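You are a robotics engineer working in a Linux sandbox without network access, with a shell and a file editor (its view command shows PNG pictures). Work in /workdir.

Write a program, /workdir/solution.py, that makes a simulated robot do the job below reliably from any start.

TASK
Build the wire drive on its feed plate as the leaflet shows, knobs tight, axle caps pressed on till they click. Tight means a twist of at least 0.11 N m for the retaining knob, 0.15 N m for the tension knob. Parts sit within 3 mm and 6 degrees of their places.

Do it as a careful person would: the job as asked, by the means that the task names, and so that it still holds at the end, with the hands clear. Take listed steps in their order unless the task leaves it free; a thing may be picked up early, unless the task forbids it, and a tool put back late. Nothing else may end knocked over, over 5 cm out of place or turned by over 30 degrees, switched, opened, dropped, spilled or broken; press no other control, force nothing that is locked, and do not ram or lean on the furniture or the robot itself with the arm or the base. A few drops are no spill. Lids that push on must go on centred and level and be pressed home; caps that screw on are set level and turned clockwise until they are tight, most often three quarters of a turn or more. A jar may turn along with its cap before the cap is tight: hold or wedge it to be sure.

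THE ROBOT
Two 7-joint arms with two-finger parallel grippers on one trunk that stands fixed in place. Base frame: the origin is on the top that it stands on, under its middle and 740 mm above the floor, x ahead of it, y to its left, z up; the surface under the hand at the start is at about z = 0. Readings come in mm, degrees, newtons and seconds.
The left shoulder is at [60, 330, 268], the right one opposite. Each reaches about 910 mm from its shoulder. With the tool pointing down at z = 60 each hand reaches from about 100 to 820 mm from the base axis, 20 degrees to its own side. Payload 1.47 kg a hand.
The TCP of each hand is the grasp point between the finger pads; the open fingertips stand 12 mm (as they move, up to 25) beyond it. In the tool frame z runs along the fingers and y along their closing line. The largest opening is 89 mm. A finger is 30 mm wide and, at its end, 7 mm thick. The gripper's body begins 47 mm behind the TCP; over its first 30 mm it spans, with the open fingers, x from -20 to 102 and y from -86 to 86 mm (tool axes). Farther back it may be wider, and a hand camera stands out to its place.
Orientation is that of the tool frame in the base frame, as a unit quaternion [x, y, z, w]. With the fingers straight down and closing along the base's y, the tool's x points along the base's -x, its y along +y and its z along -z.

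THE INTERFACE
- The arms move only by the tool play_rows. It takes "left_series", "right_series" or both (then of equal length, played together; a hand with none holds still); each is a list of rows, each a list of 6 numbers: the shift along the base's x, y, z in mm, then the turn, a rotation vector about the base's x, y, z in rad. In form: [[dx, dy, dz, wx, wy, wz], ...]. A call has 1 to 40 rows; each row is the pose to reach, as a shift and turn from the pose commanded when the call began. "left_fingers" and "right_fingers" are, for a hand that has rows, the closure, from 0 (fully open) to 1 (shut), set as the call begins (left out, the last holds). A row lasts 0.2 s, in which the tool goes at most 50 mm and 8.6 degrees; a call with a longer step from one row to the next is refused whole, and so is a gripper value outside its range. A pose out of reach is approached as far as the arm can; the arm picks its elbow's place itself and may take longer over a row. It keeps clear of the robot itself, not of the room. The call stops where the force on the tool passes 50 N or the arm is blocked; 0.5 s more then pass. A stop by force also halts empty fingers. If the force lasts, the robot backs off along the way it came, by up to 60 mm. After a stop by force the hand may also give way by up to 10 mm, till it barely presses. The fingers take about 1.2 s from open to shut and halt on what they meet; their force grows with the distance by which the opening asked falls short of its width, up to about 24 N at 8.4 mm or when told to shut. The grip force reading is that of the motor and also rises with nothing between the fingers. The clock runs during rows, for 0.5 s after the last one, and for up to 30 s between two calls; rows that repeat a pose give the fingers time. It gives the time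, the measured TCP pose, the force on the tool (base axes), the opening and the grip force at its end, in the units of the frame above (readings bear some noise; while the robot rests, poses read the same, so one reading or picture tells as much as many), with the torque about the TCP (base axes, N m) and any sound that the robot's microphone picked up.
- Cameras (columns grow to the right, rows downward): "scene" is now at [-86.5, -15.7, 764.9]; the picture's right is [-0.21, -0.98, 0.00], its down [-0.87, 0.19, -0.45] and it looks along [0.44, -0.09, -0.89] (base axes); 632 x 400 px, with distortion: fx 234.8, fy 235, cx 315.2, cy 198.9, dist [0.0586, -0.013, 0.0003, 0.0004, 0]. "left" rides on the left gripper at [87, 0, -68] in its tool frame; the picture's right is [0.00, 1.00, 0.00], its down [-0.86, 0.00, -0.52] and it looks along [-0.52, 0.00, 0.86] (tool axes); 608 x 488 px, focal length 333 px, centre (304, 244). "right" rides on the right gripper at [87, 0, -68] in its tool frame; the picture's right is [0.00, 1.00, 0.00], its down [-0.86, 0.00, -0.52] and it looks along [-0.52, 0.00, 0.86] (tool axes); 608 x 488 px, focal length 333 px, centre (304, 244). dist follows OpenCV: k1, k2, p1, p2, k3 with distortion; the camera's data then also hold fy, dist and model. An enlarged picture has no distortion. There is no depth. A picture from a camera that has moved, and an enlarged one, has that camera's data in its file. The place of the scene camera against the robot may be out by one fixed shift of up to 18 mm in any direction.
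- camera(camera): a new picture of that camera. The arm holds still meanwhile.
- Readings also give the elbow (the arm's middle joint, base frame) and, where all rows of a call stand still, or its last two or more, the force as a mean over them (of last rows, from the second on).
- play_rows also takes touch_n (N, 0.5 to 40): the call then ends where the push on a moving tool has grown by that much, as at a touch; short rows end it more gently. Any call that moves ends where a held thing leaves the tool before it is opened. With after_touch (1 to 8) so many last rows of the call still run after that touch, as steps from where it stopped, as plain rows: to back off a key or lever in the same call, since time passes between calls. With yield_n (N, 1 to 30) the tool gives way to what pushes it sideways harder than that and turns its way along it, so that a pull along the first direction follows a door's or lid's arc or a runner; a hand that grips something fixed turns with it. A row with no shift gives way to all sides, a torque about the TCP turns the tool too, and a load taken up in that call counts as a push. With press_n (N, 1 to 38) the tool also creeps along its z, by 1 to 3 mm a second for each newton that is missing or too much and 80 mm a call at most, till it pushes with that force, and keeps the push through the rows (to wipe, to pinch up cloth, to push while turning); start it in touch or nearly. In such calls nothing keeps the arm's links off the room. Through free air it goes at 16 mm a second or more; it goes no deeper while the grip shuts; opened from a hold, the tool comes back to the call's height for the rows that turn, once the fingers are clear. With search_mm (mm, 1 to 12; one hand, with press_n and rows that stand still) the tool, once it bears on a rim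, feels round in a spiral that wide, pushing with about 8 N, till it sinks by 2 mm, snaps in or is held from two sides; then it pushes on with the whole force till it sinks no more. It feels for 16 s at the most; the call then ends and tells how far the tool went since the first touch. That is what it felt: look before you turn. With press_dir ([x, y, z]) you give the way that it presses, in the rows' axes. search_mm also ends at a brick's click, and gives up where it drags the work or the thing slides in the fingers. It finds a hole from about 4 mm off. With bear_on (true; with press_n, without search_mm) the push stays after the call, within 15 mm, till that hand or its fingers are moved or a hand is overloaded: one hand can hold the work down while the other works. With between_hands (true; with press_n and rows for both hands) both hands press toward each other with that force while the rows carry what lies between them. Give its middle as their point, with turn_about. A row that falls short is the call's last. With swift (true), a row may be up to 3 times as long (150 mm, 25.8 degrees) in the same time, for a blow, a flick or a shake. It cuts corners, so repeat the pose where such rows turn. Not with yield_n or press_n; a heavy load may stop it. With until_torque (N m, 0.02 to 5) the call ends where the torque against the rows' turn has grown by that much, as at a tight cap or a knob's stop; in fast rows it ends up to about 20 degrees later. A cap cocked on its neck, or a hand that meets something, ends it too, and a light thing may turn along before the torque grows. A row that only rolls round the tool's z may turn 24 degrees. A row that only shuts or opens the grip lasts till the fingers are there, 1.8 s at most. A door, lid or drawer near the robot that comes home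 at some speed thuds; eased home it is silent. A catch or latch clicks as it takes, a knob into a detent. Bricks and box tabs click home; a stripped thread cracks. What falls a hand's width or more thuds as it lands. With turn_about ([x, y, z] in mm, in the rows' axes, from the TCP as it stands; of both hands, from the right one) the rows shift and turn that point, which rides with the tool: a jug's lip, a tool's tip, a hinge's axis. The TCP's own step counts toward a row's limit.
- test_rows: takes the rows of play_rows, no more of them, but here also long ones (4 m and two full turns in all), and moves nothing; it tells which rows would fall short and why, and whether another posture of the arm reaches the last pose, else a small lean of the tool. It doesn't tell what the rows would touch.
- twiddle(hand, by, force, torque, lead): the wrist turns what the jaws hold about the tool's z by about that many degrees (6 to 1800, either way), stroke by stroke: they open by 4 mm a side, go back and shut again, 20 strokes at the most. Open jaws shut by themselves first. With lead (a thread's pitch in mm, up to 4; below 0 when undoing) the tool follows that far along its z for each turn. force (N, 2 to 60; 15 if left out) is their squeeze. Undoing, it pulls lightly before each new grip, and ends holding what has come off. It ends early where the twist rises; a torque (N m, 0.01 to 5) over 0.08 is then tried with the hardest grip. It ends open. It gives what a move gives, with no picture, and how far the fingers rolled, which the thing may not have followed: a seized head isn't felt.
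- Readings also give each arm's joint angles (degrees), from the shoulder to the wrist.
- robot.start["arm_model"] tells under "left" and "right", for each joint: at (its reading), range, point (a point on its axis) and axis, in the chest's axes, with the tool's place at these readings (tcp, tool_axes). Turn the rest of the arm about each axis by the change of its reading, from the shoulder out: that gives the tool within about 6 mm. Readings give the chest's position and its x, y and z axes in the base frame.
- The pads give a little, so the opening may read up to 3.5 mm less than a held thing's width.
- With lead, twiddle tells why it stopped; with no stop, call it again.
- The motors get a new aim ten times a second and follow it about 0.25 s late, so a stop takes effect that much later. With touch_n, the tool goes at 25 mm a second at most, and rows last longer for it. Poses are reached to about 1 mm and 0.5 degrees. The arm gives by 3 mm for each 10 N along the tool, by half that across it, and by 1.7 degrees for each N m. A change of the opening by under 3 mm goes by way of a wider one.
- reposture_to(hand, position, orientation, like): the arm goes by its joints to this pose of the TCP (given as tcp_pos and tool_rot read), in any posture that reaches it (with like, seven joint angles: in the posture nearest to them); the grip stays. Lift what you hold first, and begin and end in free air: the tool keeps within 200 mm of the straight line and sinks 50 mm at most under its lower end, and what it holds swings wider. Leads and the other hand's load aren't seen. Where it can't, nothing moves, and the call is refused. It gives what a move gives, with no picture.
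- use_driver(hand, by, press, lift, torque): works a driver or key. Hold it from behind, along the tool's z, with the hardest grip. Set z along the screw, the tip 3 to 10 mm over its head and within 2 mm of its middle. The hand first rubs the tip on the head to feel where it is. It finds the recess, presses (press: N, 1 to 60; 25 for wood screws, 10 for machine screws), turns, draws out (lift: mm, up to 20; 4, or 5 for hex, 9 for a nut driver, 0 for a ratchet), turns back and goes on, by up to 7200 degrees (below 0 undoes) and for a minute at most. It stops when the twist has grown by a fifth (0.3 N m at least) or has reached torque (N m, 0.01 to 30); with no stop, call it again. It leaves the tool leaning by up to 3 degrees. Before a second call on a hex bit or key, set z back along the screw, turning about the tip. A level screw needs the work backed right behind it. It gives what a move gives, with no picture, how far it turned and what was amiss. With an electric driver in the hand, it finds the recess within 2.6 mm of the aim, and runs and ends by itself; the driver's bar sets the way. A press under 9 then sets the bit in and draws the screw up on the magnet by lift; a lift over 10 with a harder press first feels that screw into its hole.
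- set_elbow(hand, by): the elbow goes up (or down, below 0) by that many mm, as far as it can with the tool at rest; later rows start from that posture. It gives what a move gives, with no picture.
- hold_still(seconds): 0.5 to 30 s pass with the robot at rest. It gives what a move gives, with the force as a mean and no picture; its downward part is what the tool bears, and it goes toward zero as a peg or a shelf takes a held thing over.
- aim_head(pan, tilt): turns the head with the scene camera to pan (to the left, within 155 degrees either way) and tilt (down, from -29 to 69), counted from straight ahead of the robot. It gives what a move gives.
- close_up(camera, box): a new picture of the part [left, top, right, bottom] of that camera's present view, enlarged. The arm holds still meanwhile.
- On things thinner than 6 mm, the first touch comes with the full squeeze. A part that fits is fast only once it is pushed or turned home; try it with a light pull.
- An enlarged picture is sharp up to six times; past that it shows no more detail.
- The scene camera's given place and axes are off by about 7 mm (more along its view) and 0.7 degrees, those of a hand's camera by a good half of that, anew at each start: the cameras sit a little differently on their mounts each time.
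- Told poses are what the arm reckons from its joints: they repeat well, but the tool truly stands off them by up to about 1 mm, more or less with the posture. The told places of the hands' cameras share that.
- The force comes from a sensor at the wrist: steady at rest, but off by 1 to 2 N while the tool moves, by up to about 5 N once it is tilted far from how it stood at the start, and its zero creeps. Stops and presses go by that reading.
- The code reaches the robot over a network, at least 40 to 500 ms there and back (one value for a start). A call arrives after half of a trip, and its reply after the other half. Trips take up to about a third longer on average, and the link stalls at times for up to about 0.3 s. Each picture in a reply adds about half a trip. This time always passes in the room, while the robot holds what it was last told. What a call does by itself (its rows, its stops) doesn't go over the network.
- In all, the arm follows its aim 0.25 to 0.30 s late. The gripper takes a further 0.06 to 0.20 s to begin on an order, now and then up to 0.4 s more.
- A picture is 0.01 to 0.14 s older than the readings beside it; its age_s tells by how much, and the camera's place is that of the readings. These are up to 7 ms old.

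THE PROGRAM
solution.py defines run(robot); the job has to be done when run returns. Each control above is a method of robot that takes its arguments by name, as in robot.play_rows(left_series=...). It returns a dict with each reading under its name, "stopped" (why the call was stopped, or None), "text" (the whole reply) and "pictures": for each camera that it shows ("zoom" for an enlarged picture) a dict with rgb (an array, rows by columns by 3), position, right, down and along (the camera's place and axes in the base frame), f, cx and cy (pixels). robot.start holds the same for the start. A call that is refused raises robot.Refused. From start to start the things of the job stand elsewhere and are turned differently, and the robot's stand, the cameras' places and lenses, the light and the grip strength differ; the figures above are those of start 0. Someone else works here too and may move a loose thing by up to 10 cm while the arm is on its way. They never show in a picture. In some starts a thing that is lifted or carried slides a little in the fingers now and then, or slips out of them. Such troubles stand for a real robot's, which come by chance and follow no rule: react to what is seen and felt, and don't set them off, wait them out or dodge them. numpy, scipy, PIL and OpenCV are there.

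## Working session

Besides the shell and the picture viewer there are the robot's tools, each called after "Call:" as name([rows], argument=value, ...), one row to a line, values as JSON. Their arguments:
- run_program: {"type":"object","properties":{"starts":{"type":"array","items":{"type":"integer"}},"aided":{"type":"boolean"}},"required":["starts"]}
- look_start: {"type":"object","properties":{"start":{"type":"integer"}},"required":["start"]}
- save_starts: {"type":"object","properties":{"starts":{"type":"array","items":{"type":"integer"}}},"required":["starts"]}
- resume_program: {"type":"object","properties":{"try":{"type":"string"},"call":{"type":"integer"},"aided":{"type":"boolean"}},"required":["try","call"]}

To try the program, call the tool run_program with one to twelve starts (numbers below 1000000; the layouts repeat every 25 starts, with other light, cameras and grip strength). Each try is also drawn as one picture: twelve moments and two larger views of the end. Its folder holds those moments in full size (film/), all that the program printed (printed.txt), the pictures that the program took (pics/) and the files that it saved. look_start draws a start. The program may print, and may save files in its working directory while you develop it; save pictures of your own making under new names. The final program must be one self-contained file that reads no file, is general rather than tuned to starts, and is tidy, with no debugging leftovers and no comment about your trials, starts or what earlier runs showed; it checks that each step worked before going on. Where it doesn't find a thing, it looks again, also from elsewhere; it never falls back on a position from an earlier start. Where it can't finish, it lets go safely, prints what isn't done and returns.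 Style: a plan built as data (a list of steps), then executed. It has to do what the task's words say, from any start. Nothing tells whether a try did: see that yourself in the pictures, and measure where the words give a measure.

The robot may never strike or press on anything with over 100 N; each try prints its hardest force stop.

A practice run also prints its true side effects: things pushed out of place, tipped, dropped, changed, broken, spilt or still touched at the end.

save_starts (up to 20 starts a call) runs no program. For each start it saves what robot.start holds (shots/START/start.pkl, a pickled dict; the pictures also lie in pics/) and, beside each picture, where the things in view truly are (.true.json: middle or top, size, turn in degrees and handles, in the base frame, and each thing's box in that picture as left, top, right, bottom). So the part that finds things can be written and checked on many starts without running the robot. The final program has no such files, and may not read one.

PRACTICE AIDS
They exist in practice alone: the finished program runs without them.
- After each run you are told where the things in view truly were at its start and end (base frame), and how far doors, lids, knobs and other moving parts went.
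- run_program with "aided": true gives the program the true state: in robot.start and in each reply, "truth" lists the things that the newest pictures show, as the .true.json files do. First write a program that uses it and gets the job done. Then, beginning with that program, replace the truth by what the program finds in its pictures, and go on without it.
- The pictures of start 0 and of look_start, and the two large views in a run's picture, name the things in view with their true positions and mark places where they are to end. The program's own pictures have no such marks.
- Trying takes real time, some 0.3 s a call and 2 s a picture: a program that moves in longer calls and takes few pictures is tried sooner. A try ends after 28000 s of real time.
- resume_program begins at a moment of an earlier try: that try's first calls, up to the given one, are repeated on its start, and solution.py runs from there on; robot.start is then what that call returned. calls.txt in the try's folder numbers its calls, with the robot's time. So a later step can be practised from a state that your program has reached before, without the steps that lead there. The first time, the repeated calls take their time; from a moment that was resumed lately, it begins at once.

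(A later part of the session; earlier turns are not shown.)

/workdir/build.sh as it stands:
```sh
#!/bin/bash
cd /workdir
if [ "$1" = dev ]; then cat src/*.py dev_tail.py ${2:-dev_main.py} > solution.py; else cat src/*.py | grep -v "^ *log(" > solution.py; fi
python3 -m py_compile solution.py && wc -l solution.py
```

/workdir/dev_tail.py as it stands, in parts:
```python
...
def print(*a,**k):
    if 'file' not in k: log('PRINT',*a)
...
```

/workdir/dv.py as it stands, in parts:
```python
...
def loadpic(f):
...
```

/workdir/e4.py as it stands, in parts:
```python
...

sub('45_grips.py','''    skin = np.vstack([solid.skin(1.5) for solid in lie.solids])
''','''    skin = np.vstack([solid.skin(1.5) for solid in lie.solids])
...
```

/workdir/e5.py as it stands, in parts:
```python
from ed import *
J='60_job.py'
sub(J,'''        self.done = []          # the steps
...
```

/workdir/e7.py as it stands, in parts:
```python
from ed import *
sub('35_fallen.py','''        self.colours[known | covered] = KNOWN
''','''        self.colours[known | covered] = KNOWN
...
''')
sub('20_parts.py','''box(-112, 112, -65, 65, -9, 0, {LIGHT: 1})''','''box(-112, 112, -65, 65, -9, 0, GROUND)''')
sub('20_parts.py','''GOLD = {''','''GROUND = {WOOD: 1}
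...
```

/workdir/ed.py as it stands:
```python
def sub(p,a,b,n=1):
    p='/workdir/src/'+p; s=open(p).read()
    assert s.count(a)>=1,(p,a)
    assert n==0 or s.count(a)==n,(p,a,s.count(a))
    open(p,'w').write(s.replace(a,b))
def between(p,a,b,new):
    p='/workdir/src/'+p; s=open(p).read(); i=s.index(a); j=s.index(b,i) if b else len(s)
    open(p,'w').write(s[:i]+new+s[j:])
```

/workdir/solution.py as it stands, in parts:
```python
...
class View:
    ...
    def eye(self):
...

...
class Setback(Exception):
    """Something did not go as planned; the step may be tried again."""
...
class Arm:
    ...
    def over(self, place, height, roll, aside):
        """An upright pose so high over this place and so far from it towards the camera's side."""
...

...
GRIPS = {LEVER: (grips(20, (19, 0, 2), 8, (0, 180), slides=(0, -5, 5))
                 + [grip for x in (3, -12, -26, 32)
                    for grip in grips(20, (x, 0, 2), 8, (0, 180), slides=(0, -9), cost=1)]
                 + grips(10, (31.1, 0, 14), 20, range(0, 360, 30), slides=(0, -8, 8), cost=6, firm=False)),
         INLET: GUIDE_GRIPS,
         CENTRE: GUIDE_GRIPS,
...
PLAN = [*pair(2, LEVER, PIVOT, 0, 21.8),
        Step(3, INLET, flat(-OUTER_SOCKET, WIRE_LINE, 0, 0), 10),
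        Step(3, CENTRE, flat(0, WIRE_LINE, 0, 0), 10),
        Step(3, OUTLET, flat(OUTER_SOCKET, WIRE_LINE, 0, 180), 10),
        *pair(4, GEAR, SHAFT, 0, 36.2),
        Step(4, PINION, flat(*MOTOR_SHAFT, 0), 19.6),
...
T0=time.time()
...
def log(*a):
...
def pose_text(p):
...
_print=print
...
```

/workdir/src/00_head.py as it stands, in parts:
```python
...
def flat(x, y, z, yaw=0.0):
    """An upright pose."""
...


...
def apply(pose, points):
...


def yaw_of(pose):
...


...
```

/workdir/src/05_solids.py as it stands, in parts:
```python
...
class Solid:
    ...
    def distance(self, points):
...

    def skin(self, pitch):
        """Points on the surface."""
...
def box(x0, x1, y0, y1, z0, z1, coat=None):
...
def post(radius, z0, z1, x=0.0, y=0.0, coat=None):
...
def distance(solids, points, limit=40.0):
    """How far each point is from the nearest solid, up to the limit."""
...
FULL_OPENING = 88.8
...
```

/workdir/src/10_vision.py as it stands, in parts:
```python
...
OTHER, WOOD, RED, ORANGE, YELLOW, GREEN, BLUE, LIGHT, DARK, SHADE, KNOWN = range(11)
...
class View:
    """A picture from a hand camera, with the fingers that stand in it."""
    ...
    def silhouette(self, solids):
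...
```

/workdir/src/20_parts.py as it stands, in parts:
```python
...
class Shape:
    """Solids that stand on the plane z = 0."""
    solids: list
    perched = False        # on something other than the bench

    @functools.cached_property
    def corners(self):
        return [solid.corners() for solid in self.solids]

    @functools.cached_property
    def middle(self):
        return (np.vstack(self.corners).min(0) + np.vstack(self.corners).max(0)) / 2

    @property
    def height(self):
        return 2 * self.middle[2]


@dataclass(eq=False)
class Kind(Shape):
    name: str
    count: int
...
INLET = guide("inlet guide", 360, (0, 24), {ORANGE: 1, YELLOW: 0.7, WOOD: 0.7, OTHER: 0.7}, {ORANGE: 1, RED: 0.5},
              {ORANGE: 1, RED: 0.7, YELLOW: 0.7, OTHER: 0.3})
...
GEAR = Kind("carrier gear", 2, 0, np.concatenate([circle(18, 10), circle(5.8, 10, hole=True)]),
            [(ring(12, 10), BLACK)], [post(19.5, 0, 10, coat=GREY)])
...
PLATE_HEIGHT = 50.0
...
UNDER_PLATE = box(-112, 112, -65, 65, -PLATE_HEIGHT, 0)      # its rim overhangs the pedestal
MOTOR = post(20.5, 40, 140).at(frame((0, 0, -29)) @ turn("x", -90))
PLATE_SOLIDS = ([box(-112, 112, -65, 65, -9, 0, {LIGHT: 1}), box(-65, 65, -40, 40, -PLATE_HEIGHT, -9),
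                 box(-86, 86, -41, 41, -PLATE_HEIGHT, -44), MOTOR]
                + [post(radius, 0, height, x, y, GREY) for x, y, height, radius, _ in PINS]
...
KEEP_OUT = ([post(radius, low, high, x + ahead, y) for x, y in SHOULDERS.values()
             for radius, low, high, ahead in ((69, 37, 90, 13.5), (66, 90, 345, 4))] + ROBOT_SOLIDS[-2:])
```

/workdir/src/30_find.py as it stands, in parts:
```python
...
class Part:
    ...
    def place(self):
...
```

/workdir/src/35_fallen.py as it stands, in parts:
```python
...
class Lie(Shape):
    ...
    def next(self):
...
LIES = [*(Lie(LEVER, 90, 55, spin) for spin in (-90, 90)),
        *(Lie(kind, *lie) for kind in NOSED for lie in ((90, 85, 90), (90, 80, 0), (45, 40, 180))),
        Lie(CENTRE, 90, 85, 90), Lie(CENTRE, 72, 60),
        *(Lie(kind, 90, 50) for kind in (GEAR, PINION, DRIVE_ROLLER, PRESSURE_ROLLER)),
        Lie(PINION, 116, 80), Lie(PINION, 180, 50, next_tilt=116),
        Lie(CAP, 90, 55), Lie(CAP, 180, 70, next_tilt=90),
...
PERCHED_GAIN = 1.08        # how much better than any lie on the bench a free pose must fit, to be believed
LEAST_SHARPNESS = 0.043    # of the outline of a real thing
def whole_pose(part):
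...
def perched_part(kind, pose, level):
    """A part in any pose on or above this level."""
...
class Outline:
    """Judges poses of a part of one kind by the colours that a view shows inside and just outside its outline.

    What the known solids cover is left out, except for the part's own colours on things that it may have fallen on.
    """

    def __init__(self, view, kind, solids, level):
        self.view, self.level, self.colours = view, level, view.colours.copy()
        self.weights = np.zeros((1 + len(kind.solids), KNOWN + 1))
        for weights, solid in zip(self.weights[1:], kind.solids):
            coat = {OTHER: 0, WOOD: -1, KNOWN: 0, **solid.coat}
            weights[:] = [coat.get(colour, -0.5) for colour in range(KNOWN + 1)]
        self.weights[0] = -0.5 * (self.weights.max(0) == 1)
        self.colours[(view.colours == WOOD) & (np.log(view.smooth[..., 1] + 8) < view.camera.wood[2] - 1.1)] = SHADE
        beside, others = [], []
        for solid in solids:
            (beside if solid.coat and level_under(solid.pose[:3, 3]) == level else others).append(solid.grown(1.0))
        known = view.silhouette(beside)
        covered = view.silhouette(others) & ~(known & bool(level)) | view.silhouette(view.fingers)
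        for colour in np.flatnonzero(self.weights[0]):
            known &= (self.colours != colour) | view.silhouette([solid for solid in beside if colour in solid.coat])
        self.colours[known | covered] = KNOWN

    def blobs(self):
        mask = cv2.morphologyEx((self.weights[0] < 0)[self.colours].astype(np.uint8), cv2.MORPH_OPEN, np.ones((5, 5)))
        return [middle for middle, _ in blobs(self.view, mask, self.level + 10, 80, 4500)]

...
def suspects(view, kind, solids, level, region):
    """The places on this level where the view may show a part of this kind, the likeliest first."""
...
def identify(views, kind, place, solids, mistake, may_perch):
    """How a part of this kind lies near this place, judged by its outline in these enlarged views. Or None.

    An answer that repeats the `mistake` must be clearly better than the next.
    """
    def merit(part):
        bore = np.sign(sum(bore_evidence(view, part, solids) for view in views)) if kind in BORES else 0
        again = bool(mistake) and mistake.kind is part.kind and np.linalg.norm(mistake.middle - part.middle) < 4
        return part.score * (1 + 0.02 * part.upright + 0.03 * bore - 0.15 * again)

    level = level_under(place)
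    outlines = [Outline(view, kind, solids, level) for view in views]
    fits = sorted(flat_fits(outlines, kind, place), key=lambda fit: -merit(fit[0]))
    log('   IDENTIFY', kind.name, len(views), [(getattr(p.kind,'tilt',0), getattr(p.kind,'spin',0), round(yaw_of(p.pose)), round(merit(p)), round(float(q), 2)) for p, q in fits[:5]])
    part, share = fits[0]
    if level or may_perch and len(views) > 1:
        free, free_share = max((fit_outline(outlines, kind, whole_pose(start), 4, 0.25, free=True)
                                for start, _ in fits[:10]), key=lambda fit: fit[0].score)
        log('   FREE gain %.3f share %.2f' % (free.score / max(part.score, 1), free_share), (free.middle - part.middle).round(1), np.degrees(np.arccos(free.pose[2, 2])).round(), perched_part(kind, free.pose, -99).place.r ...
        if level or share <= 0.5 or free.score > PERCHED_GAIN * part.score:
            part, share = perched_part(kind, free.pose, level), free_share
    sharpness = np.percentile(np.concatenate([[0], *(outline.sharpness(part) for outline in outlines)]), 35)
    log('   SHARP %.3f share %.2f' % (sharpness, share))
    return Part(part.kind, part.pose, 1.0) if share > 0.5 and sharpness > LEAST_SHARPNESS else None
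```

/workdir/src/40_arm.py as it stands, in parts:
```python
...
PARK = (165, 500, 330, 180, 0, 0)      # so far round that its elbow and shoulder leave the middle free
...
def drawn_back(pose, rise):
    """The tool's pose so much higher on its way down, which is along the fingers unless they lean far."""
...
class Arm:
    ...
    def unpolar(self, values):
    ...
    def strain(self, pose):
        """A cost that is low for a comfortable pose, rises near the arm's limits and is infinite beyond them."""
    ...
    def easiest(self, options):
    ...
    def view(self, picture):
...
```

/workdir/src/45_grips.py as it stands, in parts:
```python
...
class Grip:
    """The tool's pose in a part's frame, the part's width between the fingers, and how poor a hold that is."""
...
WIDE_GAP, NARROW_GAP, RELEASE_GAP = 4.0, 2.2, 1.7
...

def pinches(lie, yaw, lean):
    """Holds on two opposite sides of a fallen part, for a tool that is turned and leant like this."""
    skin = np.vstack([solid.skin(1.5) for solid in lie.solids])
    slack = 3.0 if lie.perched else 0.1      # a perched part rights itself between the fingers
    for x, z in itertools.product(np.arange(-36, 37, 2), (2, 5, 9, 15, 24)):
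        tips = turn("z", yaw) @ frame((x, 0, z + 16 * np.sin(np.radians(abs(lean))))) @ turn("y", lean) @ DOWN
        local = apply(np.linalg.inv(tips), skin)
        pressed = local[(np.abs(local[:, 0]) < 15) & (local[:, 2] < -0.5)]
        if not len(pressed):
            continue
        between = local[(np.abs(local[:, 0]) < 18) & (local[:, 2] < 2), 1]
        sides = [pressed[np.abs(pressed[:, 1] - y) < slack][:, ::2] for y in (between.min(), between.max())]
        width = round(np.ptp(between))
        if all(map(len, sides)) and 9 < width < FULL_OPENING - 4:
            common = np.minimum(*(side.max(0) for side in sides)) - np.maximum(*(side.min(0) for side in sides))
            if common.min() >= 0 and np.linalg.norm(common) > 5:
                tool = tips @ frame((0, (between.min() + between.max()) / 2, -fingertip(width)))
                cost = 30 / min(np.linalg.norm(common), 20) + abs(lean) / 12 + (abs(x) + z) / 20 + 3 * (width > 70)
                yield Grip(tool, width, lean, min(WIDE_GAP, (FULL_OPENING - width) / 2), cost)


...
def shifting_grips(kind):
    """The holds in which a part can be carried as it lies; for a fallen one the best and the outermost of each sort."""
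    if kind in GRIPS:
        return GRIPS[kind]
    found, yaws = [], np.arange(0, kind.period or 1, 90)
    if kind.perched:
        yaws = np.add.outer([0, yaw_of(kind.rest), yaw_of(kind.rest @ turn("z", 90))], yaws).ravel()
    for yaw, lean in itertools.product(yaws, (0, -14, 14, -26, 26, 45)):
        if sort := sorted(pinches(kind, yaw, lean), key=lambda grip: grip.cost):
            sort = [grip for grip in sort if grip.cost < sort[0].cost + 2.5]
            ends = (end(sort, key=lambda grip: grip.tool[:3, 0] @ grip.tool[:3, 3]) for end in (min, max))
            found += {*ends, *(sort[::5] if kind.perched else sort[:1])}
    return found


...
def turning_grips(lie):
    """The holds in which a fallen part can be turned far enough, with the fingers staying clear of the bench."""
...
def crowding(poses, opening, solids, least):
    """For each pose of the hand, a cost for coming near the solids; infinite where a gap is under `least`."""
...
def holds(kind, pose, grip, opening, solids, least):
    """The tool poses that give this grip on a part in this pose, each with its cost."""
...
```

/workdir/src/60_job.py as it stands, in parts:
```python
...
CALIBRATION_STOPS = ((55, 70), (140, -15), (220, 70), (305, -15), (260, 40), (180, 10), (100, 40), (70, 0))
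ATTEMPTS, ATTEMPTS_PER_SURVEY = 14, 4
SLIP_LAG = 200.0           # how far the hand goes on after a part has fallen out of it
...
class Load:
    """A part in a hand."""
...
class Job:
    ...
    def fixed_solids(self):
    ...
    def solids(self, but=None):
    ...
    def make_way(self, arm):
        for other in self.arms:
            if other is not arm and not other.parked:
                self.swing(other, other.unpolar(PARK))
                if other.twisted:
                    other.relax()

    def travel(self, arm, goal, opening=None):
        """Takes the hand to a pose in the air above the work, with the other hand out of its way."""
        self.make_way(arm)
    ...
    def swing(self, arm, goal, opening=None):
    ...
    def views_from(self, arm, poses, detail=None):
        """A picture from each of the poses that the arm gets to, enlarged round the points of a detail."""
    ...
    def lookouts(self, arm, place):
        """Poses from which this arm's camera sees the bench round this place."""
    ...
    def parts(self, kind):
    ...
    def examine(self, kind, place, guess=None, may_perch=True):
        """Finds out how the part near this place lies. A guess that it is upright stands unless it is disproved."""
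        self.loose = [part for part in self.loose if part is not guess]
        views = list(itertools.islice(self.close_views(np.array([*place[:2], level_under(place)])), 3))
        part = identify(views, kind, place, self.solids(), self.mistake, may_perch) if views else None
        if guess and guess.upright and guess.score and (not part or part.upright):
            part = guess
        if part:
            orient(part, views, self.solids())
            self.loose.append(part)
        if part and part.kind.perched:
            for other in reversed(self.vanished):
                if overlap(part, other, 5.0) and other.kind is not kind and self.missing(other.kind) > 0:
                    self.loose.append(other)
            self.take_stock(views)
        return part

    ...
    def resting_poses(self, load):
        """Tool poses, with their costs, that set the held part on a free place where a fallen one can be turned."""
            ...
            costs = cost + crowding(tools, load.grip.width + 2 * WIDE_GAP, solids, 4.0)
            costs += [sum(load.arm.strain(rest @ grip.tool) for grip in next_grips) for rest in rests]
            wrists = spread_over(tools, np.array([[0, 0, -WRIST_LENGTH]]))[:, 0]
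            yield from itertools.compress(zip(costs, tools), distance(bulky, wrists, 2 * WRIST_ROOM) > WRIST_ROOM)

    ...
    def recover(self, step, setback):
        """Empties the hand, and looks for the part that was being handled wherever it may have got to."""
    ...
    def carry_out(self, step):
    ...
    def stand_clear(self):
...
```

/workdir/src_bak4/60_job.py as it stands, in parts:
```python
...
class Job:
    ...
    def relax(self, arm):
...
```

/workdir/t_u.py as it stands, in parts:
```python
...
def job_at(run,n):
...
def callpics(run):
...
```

View /workdir/v/m.png

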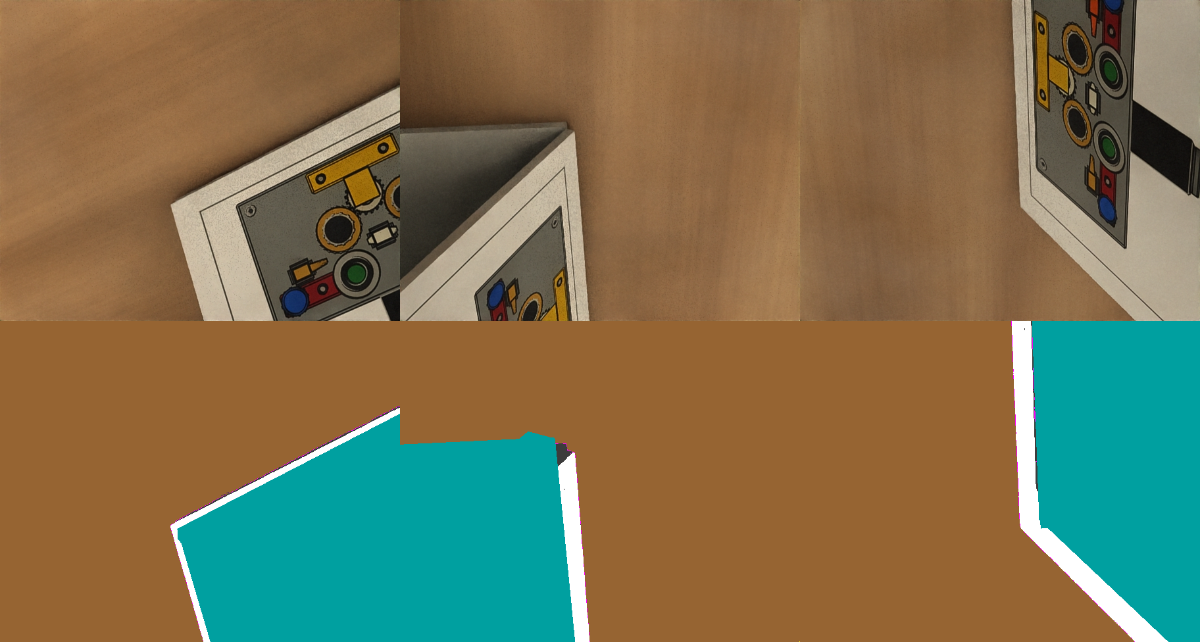

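```bash
cd /workdir && grep -c "reposture_to" runs/04[57]*/log.txt | tr '\n' ' '; echo; grep -B1 "REFUSED reposture" runs/04*/log.txt | grep -v "^--" | grep -v REFUSED | sed 's/.*runs\///; s/log.txt-#[0-9]* t[0-9]* r[0-9]*//; s/F \[.*Mz [-0-9.]*//; s/\[[-0-9. ]*\] {[^}]*}//' | cut -c1-140 | head -30; echo; grep -l "joint 1 at its end" runs/04*/log.txt; echo; for f in runs/045*/log.txt runs/047*/log.txt; do grep -o " J [-0-9]* [-0-9]* [-0-9]*" $f | awk -v f=$f '{a=$4<0?-$4:$4; n++; if(a>60)b++; if(a>90)c++} END{print f,n,b+0,c+0}'; done; echo; grep -B1 " reposture_to " runs/04[57]*/log.txt | grep -v "^--" | grep -o " J [-0-9 ]*w" | paste - - | awk '{a=$4<0?-$4:$4; if(a>75)print}' | head -20
```

```text
runs/045_start0/log.txt:8 runs/045_start1/log.txt:11 runs/045_start13/log.txt:17 runs/045_start14/log.txt:12 runs/045_start17/log.txt:13 runs/045_start3/log.txt:13 runs/045_start4/log.txt:9 runs/045_start5/log.txt:13 runs/045_start6/log.txt:8 runs/045_start8/log.txt:10 runs/047_start3/log.txt:18 runs/047_start4/log.txt:19 runs/047_start5/log.txt:73 runs/047_start6/log.txt:28 
047_start3/  right 26  -> [-424.2, -459.4, 330.2]  J -176 103 173 93 -146 168 25 w 88.8  
047_start5/  right 24  -> [-423.2, -458.6, 328.6]  J -176 103 173 93 -146 168 25 w 88.7  
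047_start5/  left 23  -> [-424.5, 459.8, 329.7]  J -154 4 -12 95 1 80 -1 w 88.7  
047_start5/  right 3  -> [-423.1, -458.9, 328.7]  J -176 103 173 93 -146 168 25 w 47.3  
047_start5/  right 22  -> [-423.1, -458.6, 329.7]  J -175 103 174 93 -146 169 25 w 88.7  
047_start5/  right 3  -> [-423.0, -458.8, 329.7]  J -175 103 174 93 -146 169 25 w 88.7  
047_start5/  right 40  -> [-423.3, -458.9, 329.1]  J -175 103 173 93 -146 168 25 w 88.7  
047_start5/  left 23  -> [-423.6, 458.2, 330.7]  J -176 103 174 93 -145 168 25 w 88.7  
047_start5/  right 3  -> [-423.2, -459.0, 329.1]  J -176 103 173 93 -146 168 25 w 88.7  
047_start5/  left 3  -> [-423.2, 459.0, 330.9]  J -176 103 173 93 -145 168 25 w 88.7  
047_start5/  left 27  -> [-426.0, 460.6, 330.2]  J -175 102 173 92 -146 168 25 w 88.7  
047_start5/  left 3  -> [-426.0, 460.5, 330.2]  J -176 102 173 93 -146 168 25 w 88.7  
047_start5/  left 23  -> [-424.9, 459.9, 331.5]  J -176 102 173 93 -146 168 25 w 88.7  
047_start5/  left 3  -> [-424.8, 460.1, 331.2]  J -176 102 173 93 -146 168 25 w 88.7  
047_start5/  left 23  -> [-422.9, 458.4, 330.6]  J -175 103 174 93 -146 169 24 w 88.7  
047_start5/  left 3  -> [-423.0, 459.1, 330.4]  J -175 103 174 93 -146 168 25 w 88.7  
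047_start5/  left 27  -> [-424.9, 459.9, 330.2]  J -176 102 173 92 -146 168 25 w 88.7  
047_start5/  left 3  -> [-424.9, 459.9, 330.2]  J -176 102 173 92 -145 168 25 w 88.7  
047_start5/  left 23  -> [-423.8, 458.4, 329.7]  J -175 103 173 93 -146 168 24 w 88.7  
047_start5/  left 3  -> [-423.8, 458.8, 329.9]  J -176 103 173 93 -146 168 25 w 88.7  
047_start5/  left 27  -> [-424.5, 459.8, 331.5]  J -175 102 173 92 -146 168 24 w 88.7  
047_start5/  left 3  -> [-424.4, 459.8, 331.6]  J -176 102 173 93 -146 168 25 w 88.7  
047_start5/  left 23  -> [-423.7, 458.3, 330.5]  J -175 103 174 93 -146 168 24 w 88.7  
047_start5/  left 3  -> [-423.6, 458.7, 330.8]  J -175 103 173 93 -146 168 24 w 88.7  
047_start5/  left 23  -> [-424.3, 459.0, 330.7]  J -176 102 173 92 -146 168 25 w 88.7  
047_start5/  left 3  -> [-424.2, 459.0, 330.7]  J -176 102 173 92 -145 168 25 w 88.7  
047_start5/  left 27  -> [-423.3, 458.6, 329.8]  J -175 103 174 93 -146 168 25 w 88.7  
047_start5/  left 3  -> [-423.2, 459.0, 330.0]  J -175 103 173 93 -146 168 25 w 88.7  
047_start5/  left 21  -> [-424.0, 458.4, 330.6]  J -175 102 173 93 -146 168 25 w 88.7  
047_start5/  left 3  -> [-423.7, 458.8, 330.4]  J -175 102 173 93 -146 168 25 w 88.7  

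runs/044_start11/log.txt
runs/047_start3/log.txt
runs/047_start5/log.txt

runs/045_start0/log.txt 372 40 10
runs/045_start1/log.txt 415 59 15
runs/045_start13/log.txt 564 85 46
runs/045_start14/log.txt 422 51 19
runs/045_start17/log.txt 395 74 32
runs/045_start3/log.txt 451 52 12
runs/045_start4/log.txt 437 32 17
runs/045_start5/log.txt 424 86 50
runs/045_start6/log.txt 446 23 9
runs/045_start8/log.txt 446 44 14
runs/047_start3/log.txt 308 104 35
runs/047_start4/log.txt 756 72 31
runs/047_start5/log.txt 902 245 187
runs/047_start6/log.txt 774 134 77

 J -22 -5 -141 95 -3 81 2 w	 J -152 4 -14 95 1 81 -1 w
 J -56 -23 -94 94 -23 85 17 w	 J -157 4 -8 95 1 81 0 w
 J -96 15 -78 95 14 82 -11 w	 J -158 4 -8 95 0 81 -1 w
 J -27 38 106 115 -37 80 1 w	 J 58 -6 3 118 0 68 -29 w
 J -95 15 -80 95 15 82 -11 w	 J -156 4 -10 96 0 81 -1 w
 J -94 40 -99 93 39 93 -28 w	 J -124 5 -43 95 4 81 -2 w
 J -55 -18 -98 94 -17 84 13 w	 J -156 4 -9 95 1 81 0 w
 J -52 48 122 129 -40 84 -4 w	 J 50 -20 0 131 0 68 -40 w
 J -95 15 -80 95 15 82 -11 w	 J -159 4 -6 96 0 81 0 w
 J -94 16 -80 95 15 82 -12 w	 J -159 4 -7 95 0 80 0 w
 J -94 15 -80 96 15 82 -11 w	 J -158 4 -7 96 0 80 0 w
 J -57 -17 -97 95 -18 83 13 w	 J -159 4 -6 96 0 80 0 w
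 J -37 -7 -125 95 -6 81 4 w	 J -158 4 -8 96 1 80 0 w
 J -47 -10 -112 95 -10 81 8 w	 J -150 4 -15 95 1 80 0 w
 J -51 -11 -107 95 -11 82 8 w	 J -158 4 -7 96 0 80 0 w
 J -59 41 124 130 -34 79 -10 w	 J 50 -20 1 131 0 68 -40 w
 J -56 -33 -87 93 -32 89 24 w	 J -123 6 -45 95 4 81 -3 w
 J -55 -18 -99 94 -18 83 13 w	 J -153 4 -13 95 1 80 -1 w
 J -24 -5 -139 96 -4 80 2 w	 J -159 4 -7 95 0 81 0 w
 J -56 -17 -98 95 -17 83 12 w	 J -155 4 -10 96 1 80 -1 w
```

```bash
cd /workdir && cat > e8.py <<'EOF'
from ed import *
J='60_job.py'
sub(J,'''                self.swing(other, other.unpolar(PARK))
                if other.twisted:''','''                try:
                    self.swing(other, other.unpolar(PARK))
                except OutOfReach:
                    other.relax()
                    self.swing(other, other.unpolar(PARK))
                if other.twisted:''')
sub(J,'''            costs += [sum(load.arm.strain(rest @ grip.tool) for grip in next_grips) for rest in rests]
''','''            costs += 10 * (np.linalg.norm(place - load.part.place) < 30)
            for grip in next_grips:
                picks = [rest @ grip.tool for rest in rests]
                costs += list(map(load.arm.strain, picks))
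                for rise in (0, 30):
                    costs += crowding([drawn_back(pick, rise) for pick in picks], grip.opening, solids + KEEP_OUT, 6.0)
''')
sub(J,'''        if guess and guess.upright and guess.score''','''        if part and distance(self.fixed_solids(), np.vstack([solid.skin(2.0) for solid in part.solids])).min() < -3.5:
            part = None
        if guess and guess.upright and guess.score''')
sub('20_parts.py','''PLATE_SOLIDS = ([box(-112, 112, -65, 65, -9, 0, {LIGHT: 1}), box(-65, 65, -40, 40, -PLATE_HEIGHT, -9),
                 box(-86, 86, -41, 41, -PLATE_HEIGHT, -44), MOTOR]''','''PLATE_SOLIDS = ([box(-112, 112, -65, 65, -9, 0), box(-109, 109, -62, 62, -1, 0, {LIGHT: 1}), MOTOR,
                 box(-65, 65, -40, 40, -PLATE_HEIGHT, -9), box(-86, 86, -41, 41, -PLATE_HEIGHT, -44)]''')
sub('35_fallen.py','''share > 0.5 and sharpness > LEAST_SHARPNESS else''','''share > 0.5 and (level or sharpness > LEAST_SHARPNESS) else''')
sub('45_grips.py','''                yield Grip(tool, width, lean, min(WIDE_GAP, (FULL_OPENING - width) / 2), cost)
''','''                yield Grip(tool, width, lean, min(gap, (FULL_OPENING - width) / 2), cost + 3 * (gap < WIDE_GAP))
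''')
sub('45_grips.py','def pinches(lie, yaw, lean):','def pinches(lie, yaw, lean, gap=WIDE_GAP):')
sub('45_grips.py','''    for yaw, lean in itertools.product(yaws, (0, -14, 14, -26, 26, 45)):
        if sort := sorted(pinches(kind, yaw, lean), key''','''    for yaw, lean, gap in itertools.product(yaws, (0, -14, 14, -26, 26, 45), (WIDE_GAP, NARROW_GAP)):
        if sort := sorted(pinches(kind, yaw, lean, gap), key''')
EOF
python3 e8.py; sed -n 1,62p src/05_solids.py | grep -n "def distance" -A14; grep -n "PLATE_SOLIDS\[" src/*; cat > t_y.py <<'EOF'
from t_u import *
# gear on edge on the plate: pose from wide views, then holds
run='047_start5'; job=job_at(run,5); P=callpics(run)
job.loose=[p for p in job.loose if not(p.kind is GEAR and p.place[1]>0)]
vs=[View(loadpic(P[n][0]),job.arms[P[n][1]].camera) for n in (262,264,266)]
print(suspects(vs[0],GEAR,job.solids(),50.,job.in_region))
p=identify(vs,GEAR,np.array([318,23,60.]),job.solids(),None,True); print(p.middle,p.kind.tilt,apply(np.linalg.inv(job.plate),p.middle),distance(job.fixed_solids(),np.vstack([s.skin(2.) for s in p.solids])).min())
t=time.time(); G=shifting_grips(p.kind); print(len(G),time.time()-t)
ok=[(g.cost+c,g,tool) for g in G for c,tool in holds(p.kind,p.pose,g,g.opening,job.solids(p),1.5)]; print(len(ok),time.time()-t)
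for c,g,tool in sorted(ok,key=lambda o:o[0])[:4]: print(round(c,1),g.width,g.lean,g.gap,tool[:3,3],round(yaw_of(tool)))
# the inlet guide of start 4
run='047_start4'; job=job_at(run,2); job.loose=[p for p in job.loose if p.kind is not INLET]
lie=next(l for l in LIES if l.whole is INLET and l.tilt==90 and l.spin==90)
p=Part(lie,flat(400.5,40,0,30)); g=min(shifting_grips(lie),key=lambda g:g.cost)
print([[(round(c,1),round(job.arms[0].strain(t),1)) for c,t in holds(lie,p.pose,h,h.opening,job.solids()+KEEP_OUT,1.5)] for h in turning_grips(lie)])
for arm in job.arms:
    load=Load(arm,p,g,np.linalg.inv(g.tool)); t=time.time(); o=list(job.resting_poses(load)); c,tool=arm.easiest(o); rest=tool@load.held
    print(round(time.time()-t,1),sum(np.isfinite([c for c,_ in o])),round(c,1),rest[:2,3],yaw_of(rest),[[(round(c,1),round(arm.strain(t),1)) for c,t in holds(lie,rest,h,h.opening,job.solids()+KEEP_OUT,1.5)] for h in turning_grips(lie)])
EOF
python3 t_y.py | sed 's/np.float64//g' | cut -c1-220
```

```text
17:    def distance(self, points):
18-        local = np.abs((points - self.pose[:3, 3]) @ self.pose[:3, :3]) - self.half
19-        x, y, z = local[..., 0] + self.radius, local[..., 1] + self.radius, local[..., 2]
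20-        side = np.hypot(np.maximum(x, 0), np.maximum(y, 0)) + np.minimum(np.maximum(x, y), 0) - self.radius
21-        return np.hypot(np.maximum(side, 0), np.maximum(z, 0)) + np.minimum(np.maximum(side, z), 0)
22-
23-    def skin(self, pitch):
24-        """Points on the surface."""
25-        axes = [np.linspace(-1, 1, int(np.ceil(2 * h / pitch)) + 1) for h in self.half]
26-        unit = np.stack(np.meshgrid(*axes), -1).reshape(-1, 3)
27-        unit = unit[np.abs(unit).max(1) == 1]
28-        if self.radius:
29-            flat_part = unit[:, :2]
30-            flat_part *= (np.abs(flat_part).max(1) / np.maximum(np.linalg.norm(flat_part, axis=1), 1e-9))[:, None]
31-        return apply(self.pose, unit * self.half)
--
53:def distance(solids, points, limit=40.0):
54-    """How far each point is from the nearest solid, up to the limit."""
55-    points = np.asarray(points, float)
56-    out = np.full(points.shape[:-1], limit)
57-    low, high = points.reshape(-1, 3).min(0) - limit, points.reshape(-1, 3).max(0) + limit
58-    for solid in solids:
59-        extent, middle = np.abs(solid.pose[:3, :3]) @ solid.half, solid.pose[:3, 3]
60-        if (middle + extent > low).all() and (middle - extent < high).all():
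61-            out = np.minimum(out, solid.distance(points))
62-    return out
   SUSPECTS carrier gear [(0.9, [318.0, 23.0, 60.0])]
[array([317.58,  22.64,  60.  ])]
   IDENTIFY carrier gear 3 [(0, 0, 0, 1882, 0.75), (90, 0.0, 19, 1628, 0.89), (90, 0.0, 19, 1628, 0.89), (90, 0.0, -161, 1628, 0.89), (90, 0.0, -161, 1628, 0.89)]
   FREE gain 1.065 share 0.77 [-1.3 -1.5 16.5] 47.0 [318.5  23.   54. ]
   SHARP 0.027 share 0.77
[318.5  23.   71.5] 46.69207742940432 [-32.35  16.33  21.5 ] -4.185143256570094
970 3.3203747272491455
0 5.813663482666016
[[], [], []]
1.3 298 3.3 [360.  40.] 90.0 [[((0.0), 0.6)], [((0.0), 0.6)], [((0.0), 0.5)]]
1.3 360 3.1 [420. -40.] 119.99999999999999 [[((0.0), 0.5)], [((0.0), 0.5)], [((0.0), 0.5)]]
```

```bash
cd /workdir && cat > e9.py <<'EOF'
from ed import *
sub('35_fallen.py','''        self.colours[known | covered] = KNOWN
''','''        self.colours[known | covered] = KNOWN
        if level and not kind.pale:
            things = view.silhouette([solid for solid in beside if solid.coat is not PLATE_TOP])
            self.colours[known & ~covered & ~things & (view.colours == LIGHT)] = WOOD
''')
sub('35_fallen.py','''    What the known solids cover is left out, except for the part's own colours on things that it may have fallen on.
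''','''    What the known solids cover is left out, except for the part's own colours on things that it may have fallen on.
    Where the part cannot be mistaken for it, the bare plate counts as wood.
''')
sub('20_parts.py','-1, 0, {LIGHT: 1}), MOTOR','-1, 0, PLATE_TOP), MOTOR')
sub('20_parts.py','''MOTOR = post(''','''PLATE_TOP = {LIGHT: 1}
MOTOR = post(''')
sub('20_parts.py','''    @property
    def whole(self):
        return self
''','''    @property
    def whole(self):
        return self

    @property
    def pale(self):
        return self.patches[0][1].get(LIGHT, 0) > 0.5
''')
EOF
python3 e9.py; python3 t_y.py | sed 's/np.float64//g' | cut -c1-220 | head -12; python3 t_v.py | tail -5; grep -n "TORTURE" -B2 runs/047_start[35]/log.txt | cut -c1-140; grep -n "^ *24[5-8]\b" runs/047_start5/calls.txt | cut -c1-150 | head
```

```text
   SUSPECTS carrier gear [(0.88, [318.0, 23.0, 60.0])]
[array([317.58,  22.64,  60.  ])]
   IDENTIFY carrier gear 3 [(90, 0.0, 15, 1589, 0.85), (90, 0.0, -165, 1589, 0.85), (90, 0.0, -165, 1589, 0.85), (90, 0.0, -165, 1589, 0.85), (0, 0, 0, 1550, 0.54)]
   FREE gain 1.063 share 0.60 [4.2 1.8 1.5] 52.0 [322.8  24.8  52.6]
   SHARP 0.032 share 0.60
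[322.75  24.75  71.  ] 52.00483416584793 [-34.1   20.58  21.  ] -2.402361103127978
1193 3.628171682357788
2 6.443948745727539
13.1 34 45 4.0 [347.49  30.79  96.41] 13
16.1 34 45 2.2 [347.49  30.79  96.41] 13
[[], [], []]
1.2 298 3.3 [360.  40.] 90.0 [[((0.0), 0.6)], [((0.0), 0.6)], [((0.0), 0.5)]]
   SUSPECTS centre guide []
   IDENTIFY centre guide 4 [(0, 0, 74, 1364, 0.68), (0, 0, 78, 1354, 0.68), (0, 0, 81, 1352, 0.67), (0, 0, 96, 1351, 0.67), (90, 90, 34, 1314, 0.64)]
   FREE gain 1.036 share 0.65 [-2. -1.  0.] 12.0 [271.8 235.5  48.7]
   SHARP 0.020 share 0.65
(array([271.75, 235.5 ,  69.28]), np.float64(12.000000000000002))
runs/047_start3/log.txt-262-#156 t315 r396  left 21 [-219.3   31.4   -0.1] {} -> [270.9, 235.3, 160.7] F [0.3, 0.0, 0.1] Mz 0.01 J 26 -48 -1
runs/047_start3/log.txt-263-#157 t316 r396  left 1 [0. 0. 0.] {'left_fingers': 0.68} -> [270.9, 235.3, 160.6] F [0.4, -0.1, 0.1] Mz 0.0 J 26
runs/047_start3/log.txt:264:TORTURE step 3: centre guide on plate [271. 235.  50.] uv [-45. -30.   0.]
--
runs/047_start5/log.txt-166-#100 t232 r286  right 9 [-72.4 268.2   0.3] {} -> [357.5, 5.2, 144.8] F [-0.1, -0.1, 0.2] Mz 0.0 J 49 2 -1 129 0
runs/047_start5/log.txt-167-#101 t234 r288  right 1 [0. 0. 0.] {'right_fingers': 0.59} -> [357.6, 5.0, 144.8] F [-0.2, -0.2, 0.2] Mz 0.0 J 4
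runs/047_start5/log.txt:168:TORTURE step 2: pressure lever on the torch side on plate [358. -12.  50.] uv [ 3. 56.  0.]
--
runs/047_start5/log.txt-405-#245 t486 r637  left 11 [-154.9 -133.6    0.7] {} -> [310.4, 42.8, 145.5] F [-0.2, 0.3, -1.2] Mz 0.0 J 42 -10 6 
runs/047_start5/log.txt-406-#246 t487 r639  left 1 [0. 0. 0.] {'left_fingers': 0.38} -> [310.5, 42.7, 145.5] F [-0.1, 0.1, -0.3] Mz -0.01 J 
runs/047_start5/log.txt:407:TORTURE step 4: carrier gear on the wire-in side on plate [311.  43.  50.] uv [-53.   9.   0.]
245:245 485.7 s play_rows
246:246 487.0 s play_rows
247:247 488.4 s play_rows
248:248 489.7 s play_rows
```

```bash
cd /workdir && cat > e10.py <<'EOF'
from ed import *
sub('35_fallen.py','''        if level or share <= 0.5 or free.score > PERCHED_GAIN * part.score:
            part, share = perched_part(kind, free.pose, level), free_share
''','''        if share <= 0.5 or free.score > PERCHED_GAIN * part.score:
            part, share = perched_part(kind, free.pose, level), free_share
        elif level:
            part = perched_part(kind, whole_pose(part), level)
''')
EOF
python3 e10.py; python3 t_y.py | sed 's/np.float64//g' | cut -c1-220 | sed -n 6,12p; cat > dev_res2.py <<'EOF'
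_stand=Job.stand_up
def stand_up(self,part):
    lie=part.kind; log('STAND',lie.name,'perched' if lie.perched else '',round(lie.tilt),round(lie.spin),pose_text(part.pose))
    return _stand(self,part)
Job.stand_up=stand_up
def run(robot):
    n=int(os.getcwd().split('start')[-1].split('_')[0])
    path,gone={5:('047_start5/state05.pkl',(465,176)),3:('047_start3/state03.pkl',(490,203))}[n]
    job,spy=load(robot,'/workdir/runs/'+path)
    step=PLAN[len(job.done)]
    part=min(job.parts(step.kind),key=lambda p:np.linalg.norm(p.place[:2]-gone)); job.loose.remove(part)
    job.active=job.arms[0]; job.load=Load(job.active,part,GRIPS[step.kind][0],np.eye(4))
    try:
        job.recover(step,Setback('drop'))
        if n==3:
            arm=job.arms[1]
            for v in job.views_from(arm,[*job.lookouts(arm,np.array([461.,174,0])),*job.lookouts(arm,np.array([302.,-9,0])),arm.over(np.array([600.,-6,0]),150,60,60)]): pass
            job.make_way(job.arms[0])
        job.carry_out(step)
    except (Setback, Impasse) as error:
        print(f"Stopping: {error}")
    job.stand_clear()
    _print('done',len(job.done),'real %.0f s'%(time.time()-T0))
EOF
sed -i 's/^ATTEMPTS, ATTEMPTS_PER_SURVEY = 14, 4/&/' src/60_job.py; ./build.sh dev dev_res2.py; sed -i 's/^ATTEMPTS, ATTEMPTS_PER_SURVEY = 14, 4/ATTEMPTS, ATTEMPTS_PER_SURVEY = 3, 4/' solution.py
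```

```text
[318.5  23.   69.5] 90.0 [-32.35  16.33  19.5 ] -0.262231723898255
2320 3.911217212677002
0 9.10927677154541
[[], [], []]
1.2 298 3.3 [360.  40.] 90.0 [[((0.0), 0.6)], [((0.0), 0.6)], [((0.0), 0.5)]]
1.2 360 3.1 [420. -40.] 119.99999999999999 [[((0.0), 0.5)], [((0.0), 0.5)], [((0.0), 0.5)]]
2306 solution.py
```

Call:
resume_program(try="047_start3", call=157)

```text
start 3: the program ran to its end; ended at 766 s after 140 calls; force stops 0; side effects: none; picture: runs/048_start3/film.png
truly, at the start (base frame, mm): carrier gear middle [357.0, 381.0, 5.0], turned 100.0 degrees; grooved drive roller middle [390.0, 247.0, 8.0], turned -163.0 degrees; smooth pressure roller middle [534.0, 540.0, 8.0], turned -134.0 degrees; pressure lever middle [549.0, -201.0, 17.0], turned 64.0 degrees; carrier gear middle [136.0, 26.0, 5.0], turned 114.0 degrees; grooved drive roller middle [175.0, 221.0, 8.0], turned -112.0 degrees; smooth pressure roller middle [357.0, -26.0, 8.0], turned -86.0 degrees; motor pinion middle [392.0, 472.0, 13.0], turned -130.0 degrees; inlet guide middle [325.0, 30.0, 18.0], turned 168.0 degrees; centre guide middle [490.0, 203.0, 18.0], turned -127.0 degrees; outlet guide middle [421.0, 28.0, 18.0], turned -101.0 degrees; gear guard middle [516.0, 310.0, 15.0], turned -125.0 degrees; tension knob middle [230.0, 319.0, 20.0], turned -8.0 degrees; axle cap middle [394.0, 318.0, 7.0], turned -90.0 degrees; retaining knob middle [408.0, -128.0, 8.0], turned -3.0 degrees; tension knob middle [545.0, 130.0, 20.0], turned 18.0 degrees
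truly, at the end (base frame, mm): pressure lever middle [341.0, 129.0, 67.0], turned -90.0 degrees; carrier gear middle [357.0, 381.0, 5.0], turned 100.0 degrees; grooved drive roller middle [390.0, 247.0, 8.0], turned -163.0 degrees; smooth pressure roller middle [534.0, 540.0, 8.0], turned -134.0 degrees; pressure lever middle [340.0, 251.0, 67.0], turned 90.0 degrees; carrier gear middle [136.0, 26.0, 5.0], turned 114.0 degrees; grooved drive roller middle [175.0, 221.0, 8.0], turned -112.0 degrees; smooth pressure roller middle [357.0, -26.0, 8.0], turned -86.0 degrees; motor pinion middle [392.0, 472.0, 13.0], turned -130.0 degrees; inlet guide middle [320.0, 257.0, 68.0], turned -90.0 degrees; centre guide middle [271.0, 235.0, 68.0], turned 90.0 degrees; outlet guide middle [421.0, 28.0, 18.0], turned -101.0 degrees; gear guard middle [516.0, 310.0, 15.0], turned -125.0 degrees; retaining knob middle [175.0, 345.0, 8.0], turned 162.0 degrees; tension knob middle [230.0, 319.0, 20.0], turned -8.0 degrees; axle cap middle [394.0, 318.0, 7.0], turned -90.0 degrees
step 3: centre guide: the centre guide is not where it was
step 3: centre guide: the centre guide is not where it was
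step 3: centre guide: the centre guide is not where it was
Stopping: step 3: centre guide failed 3 times
done 3 real 839 s
```

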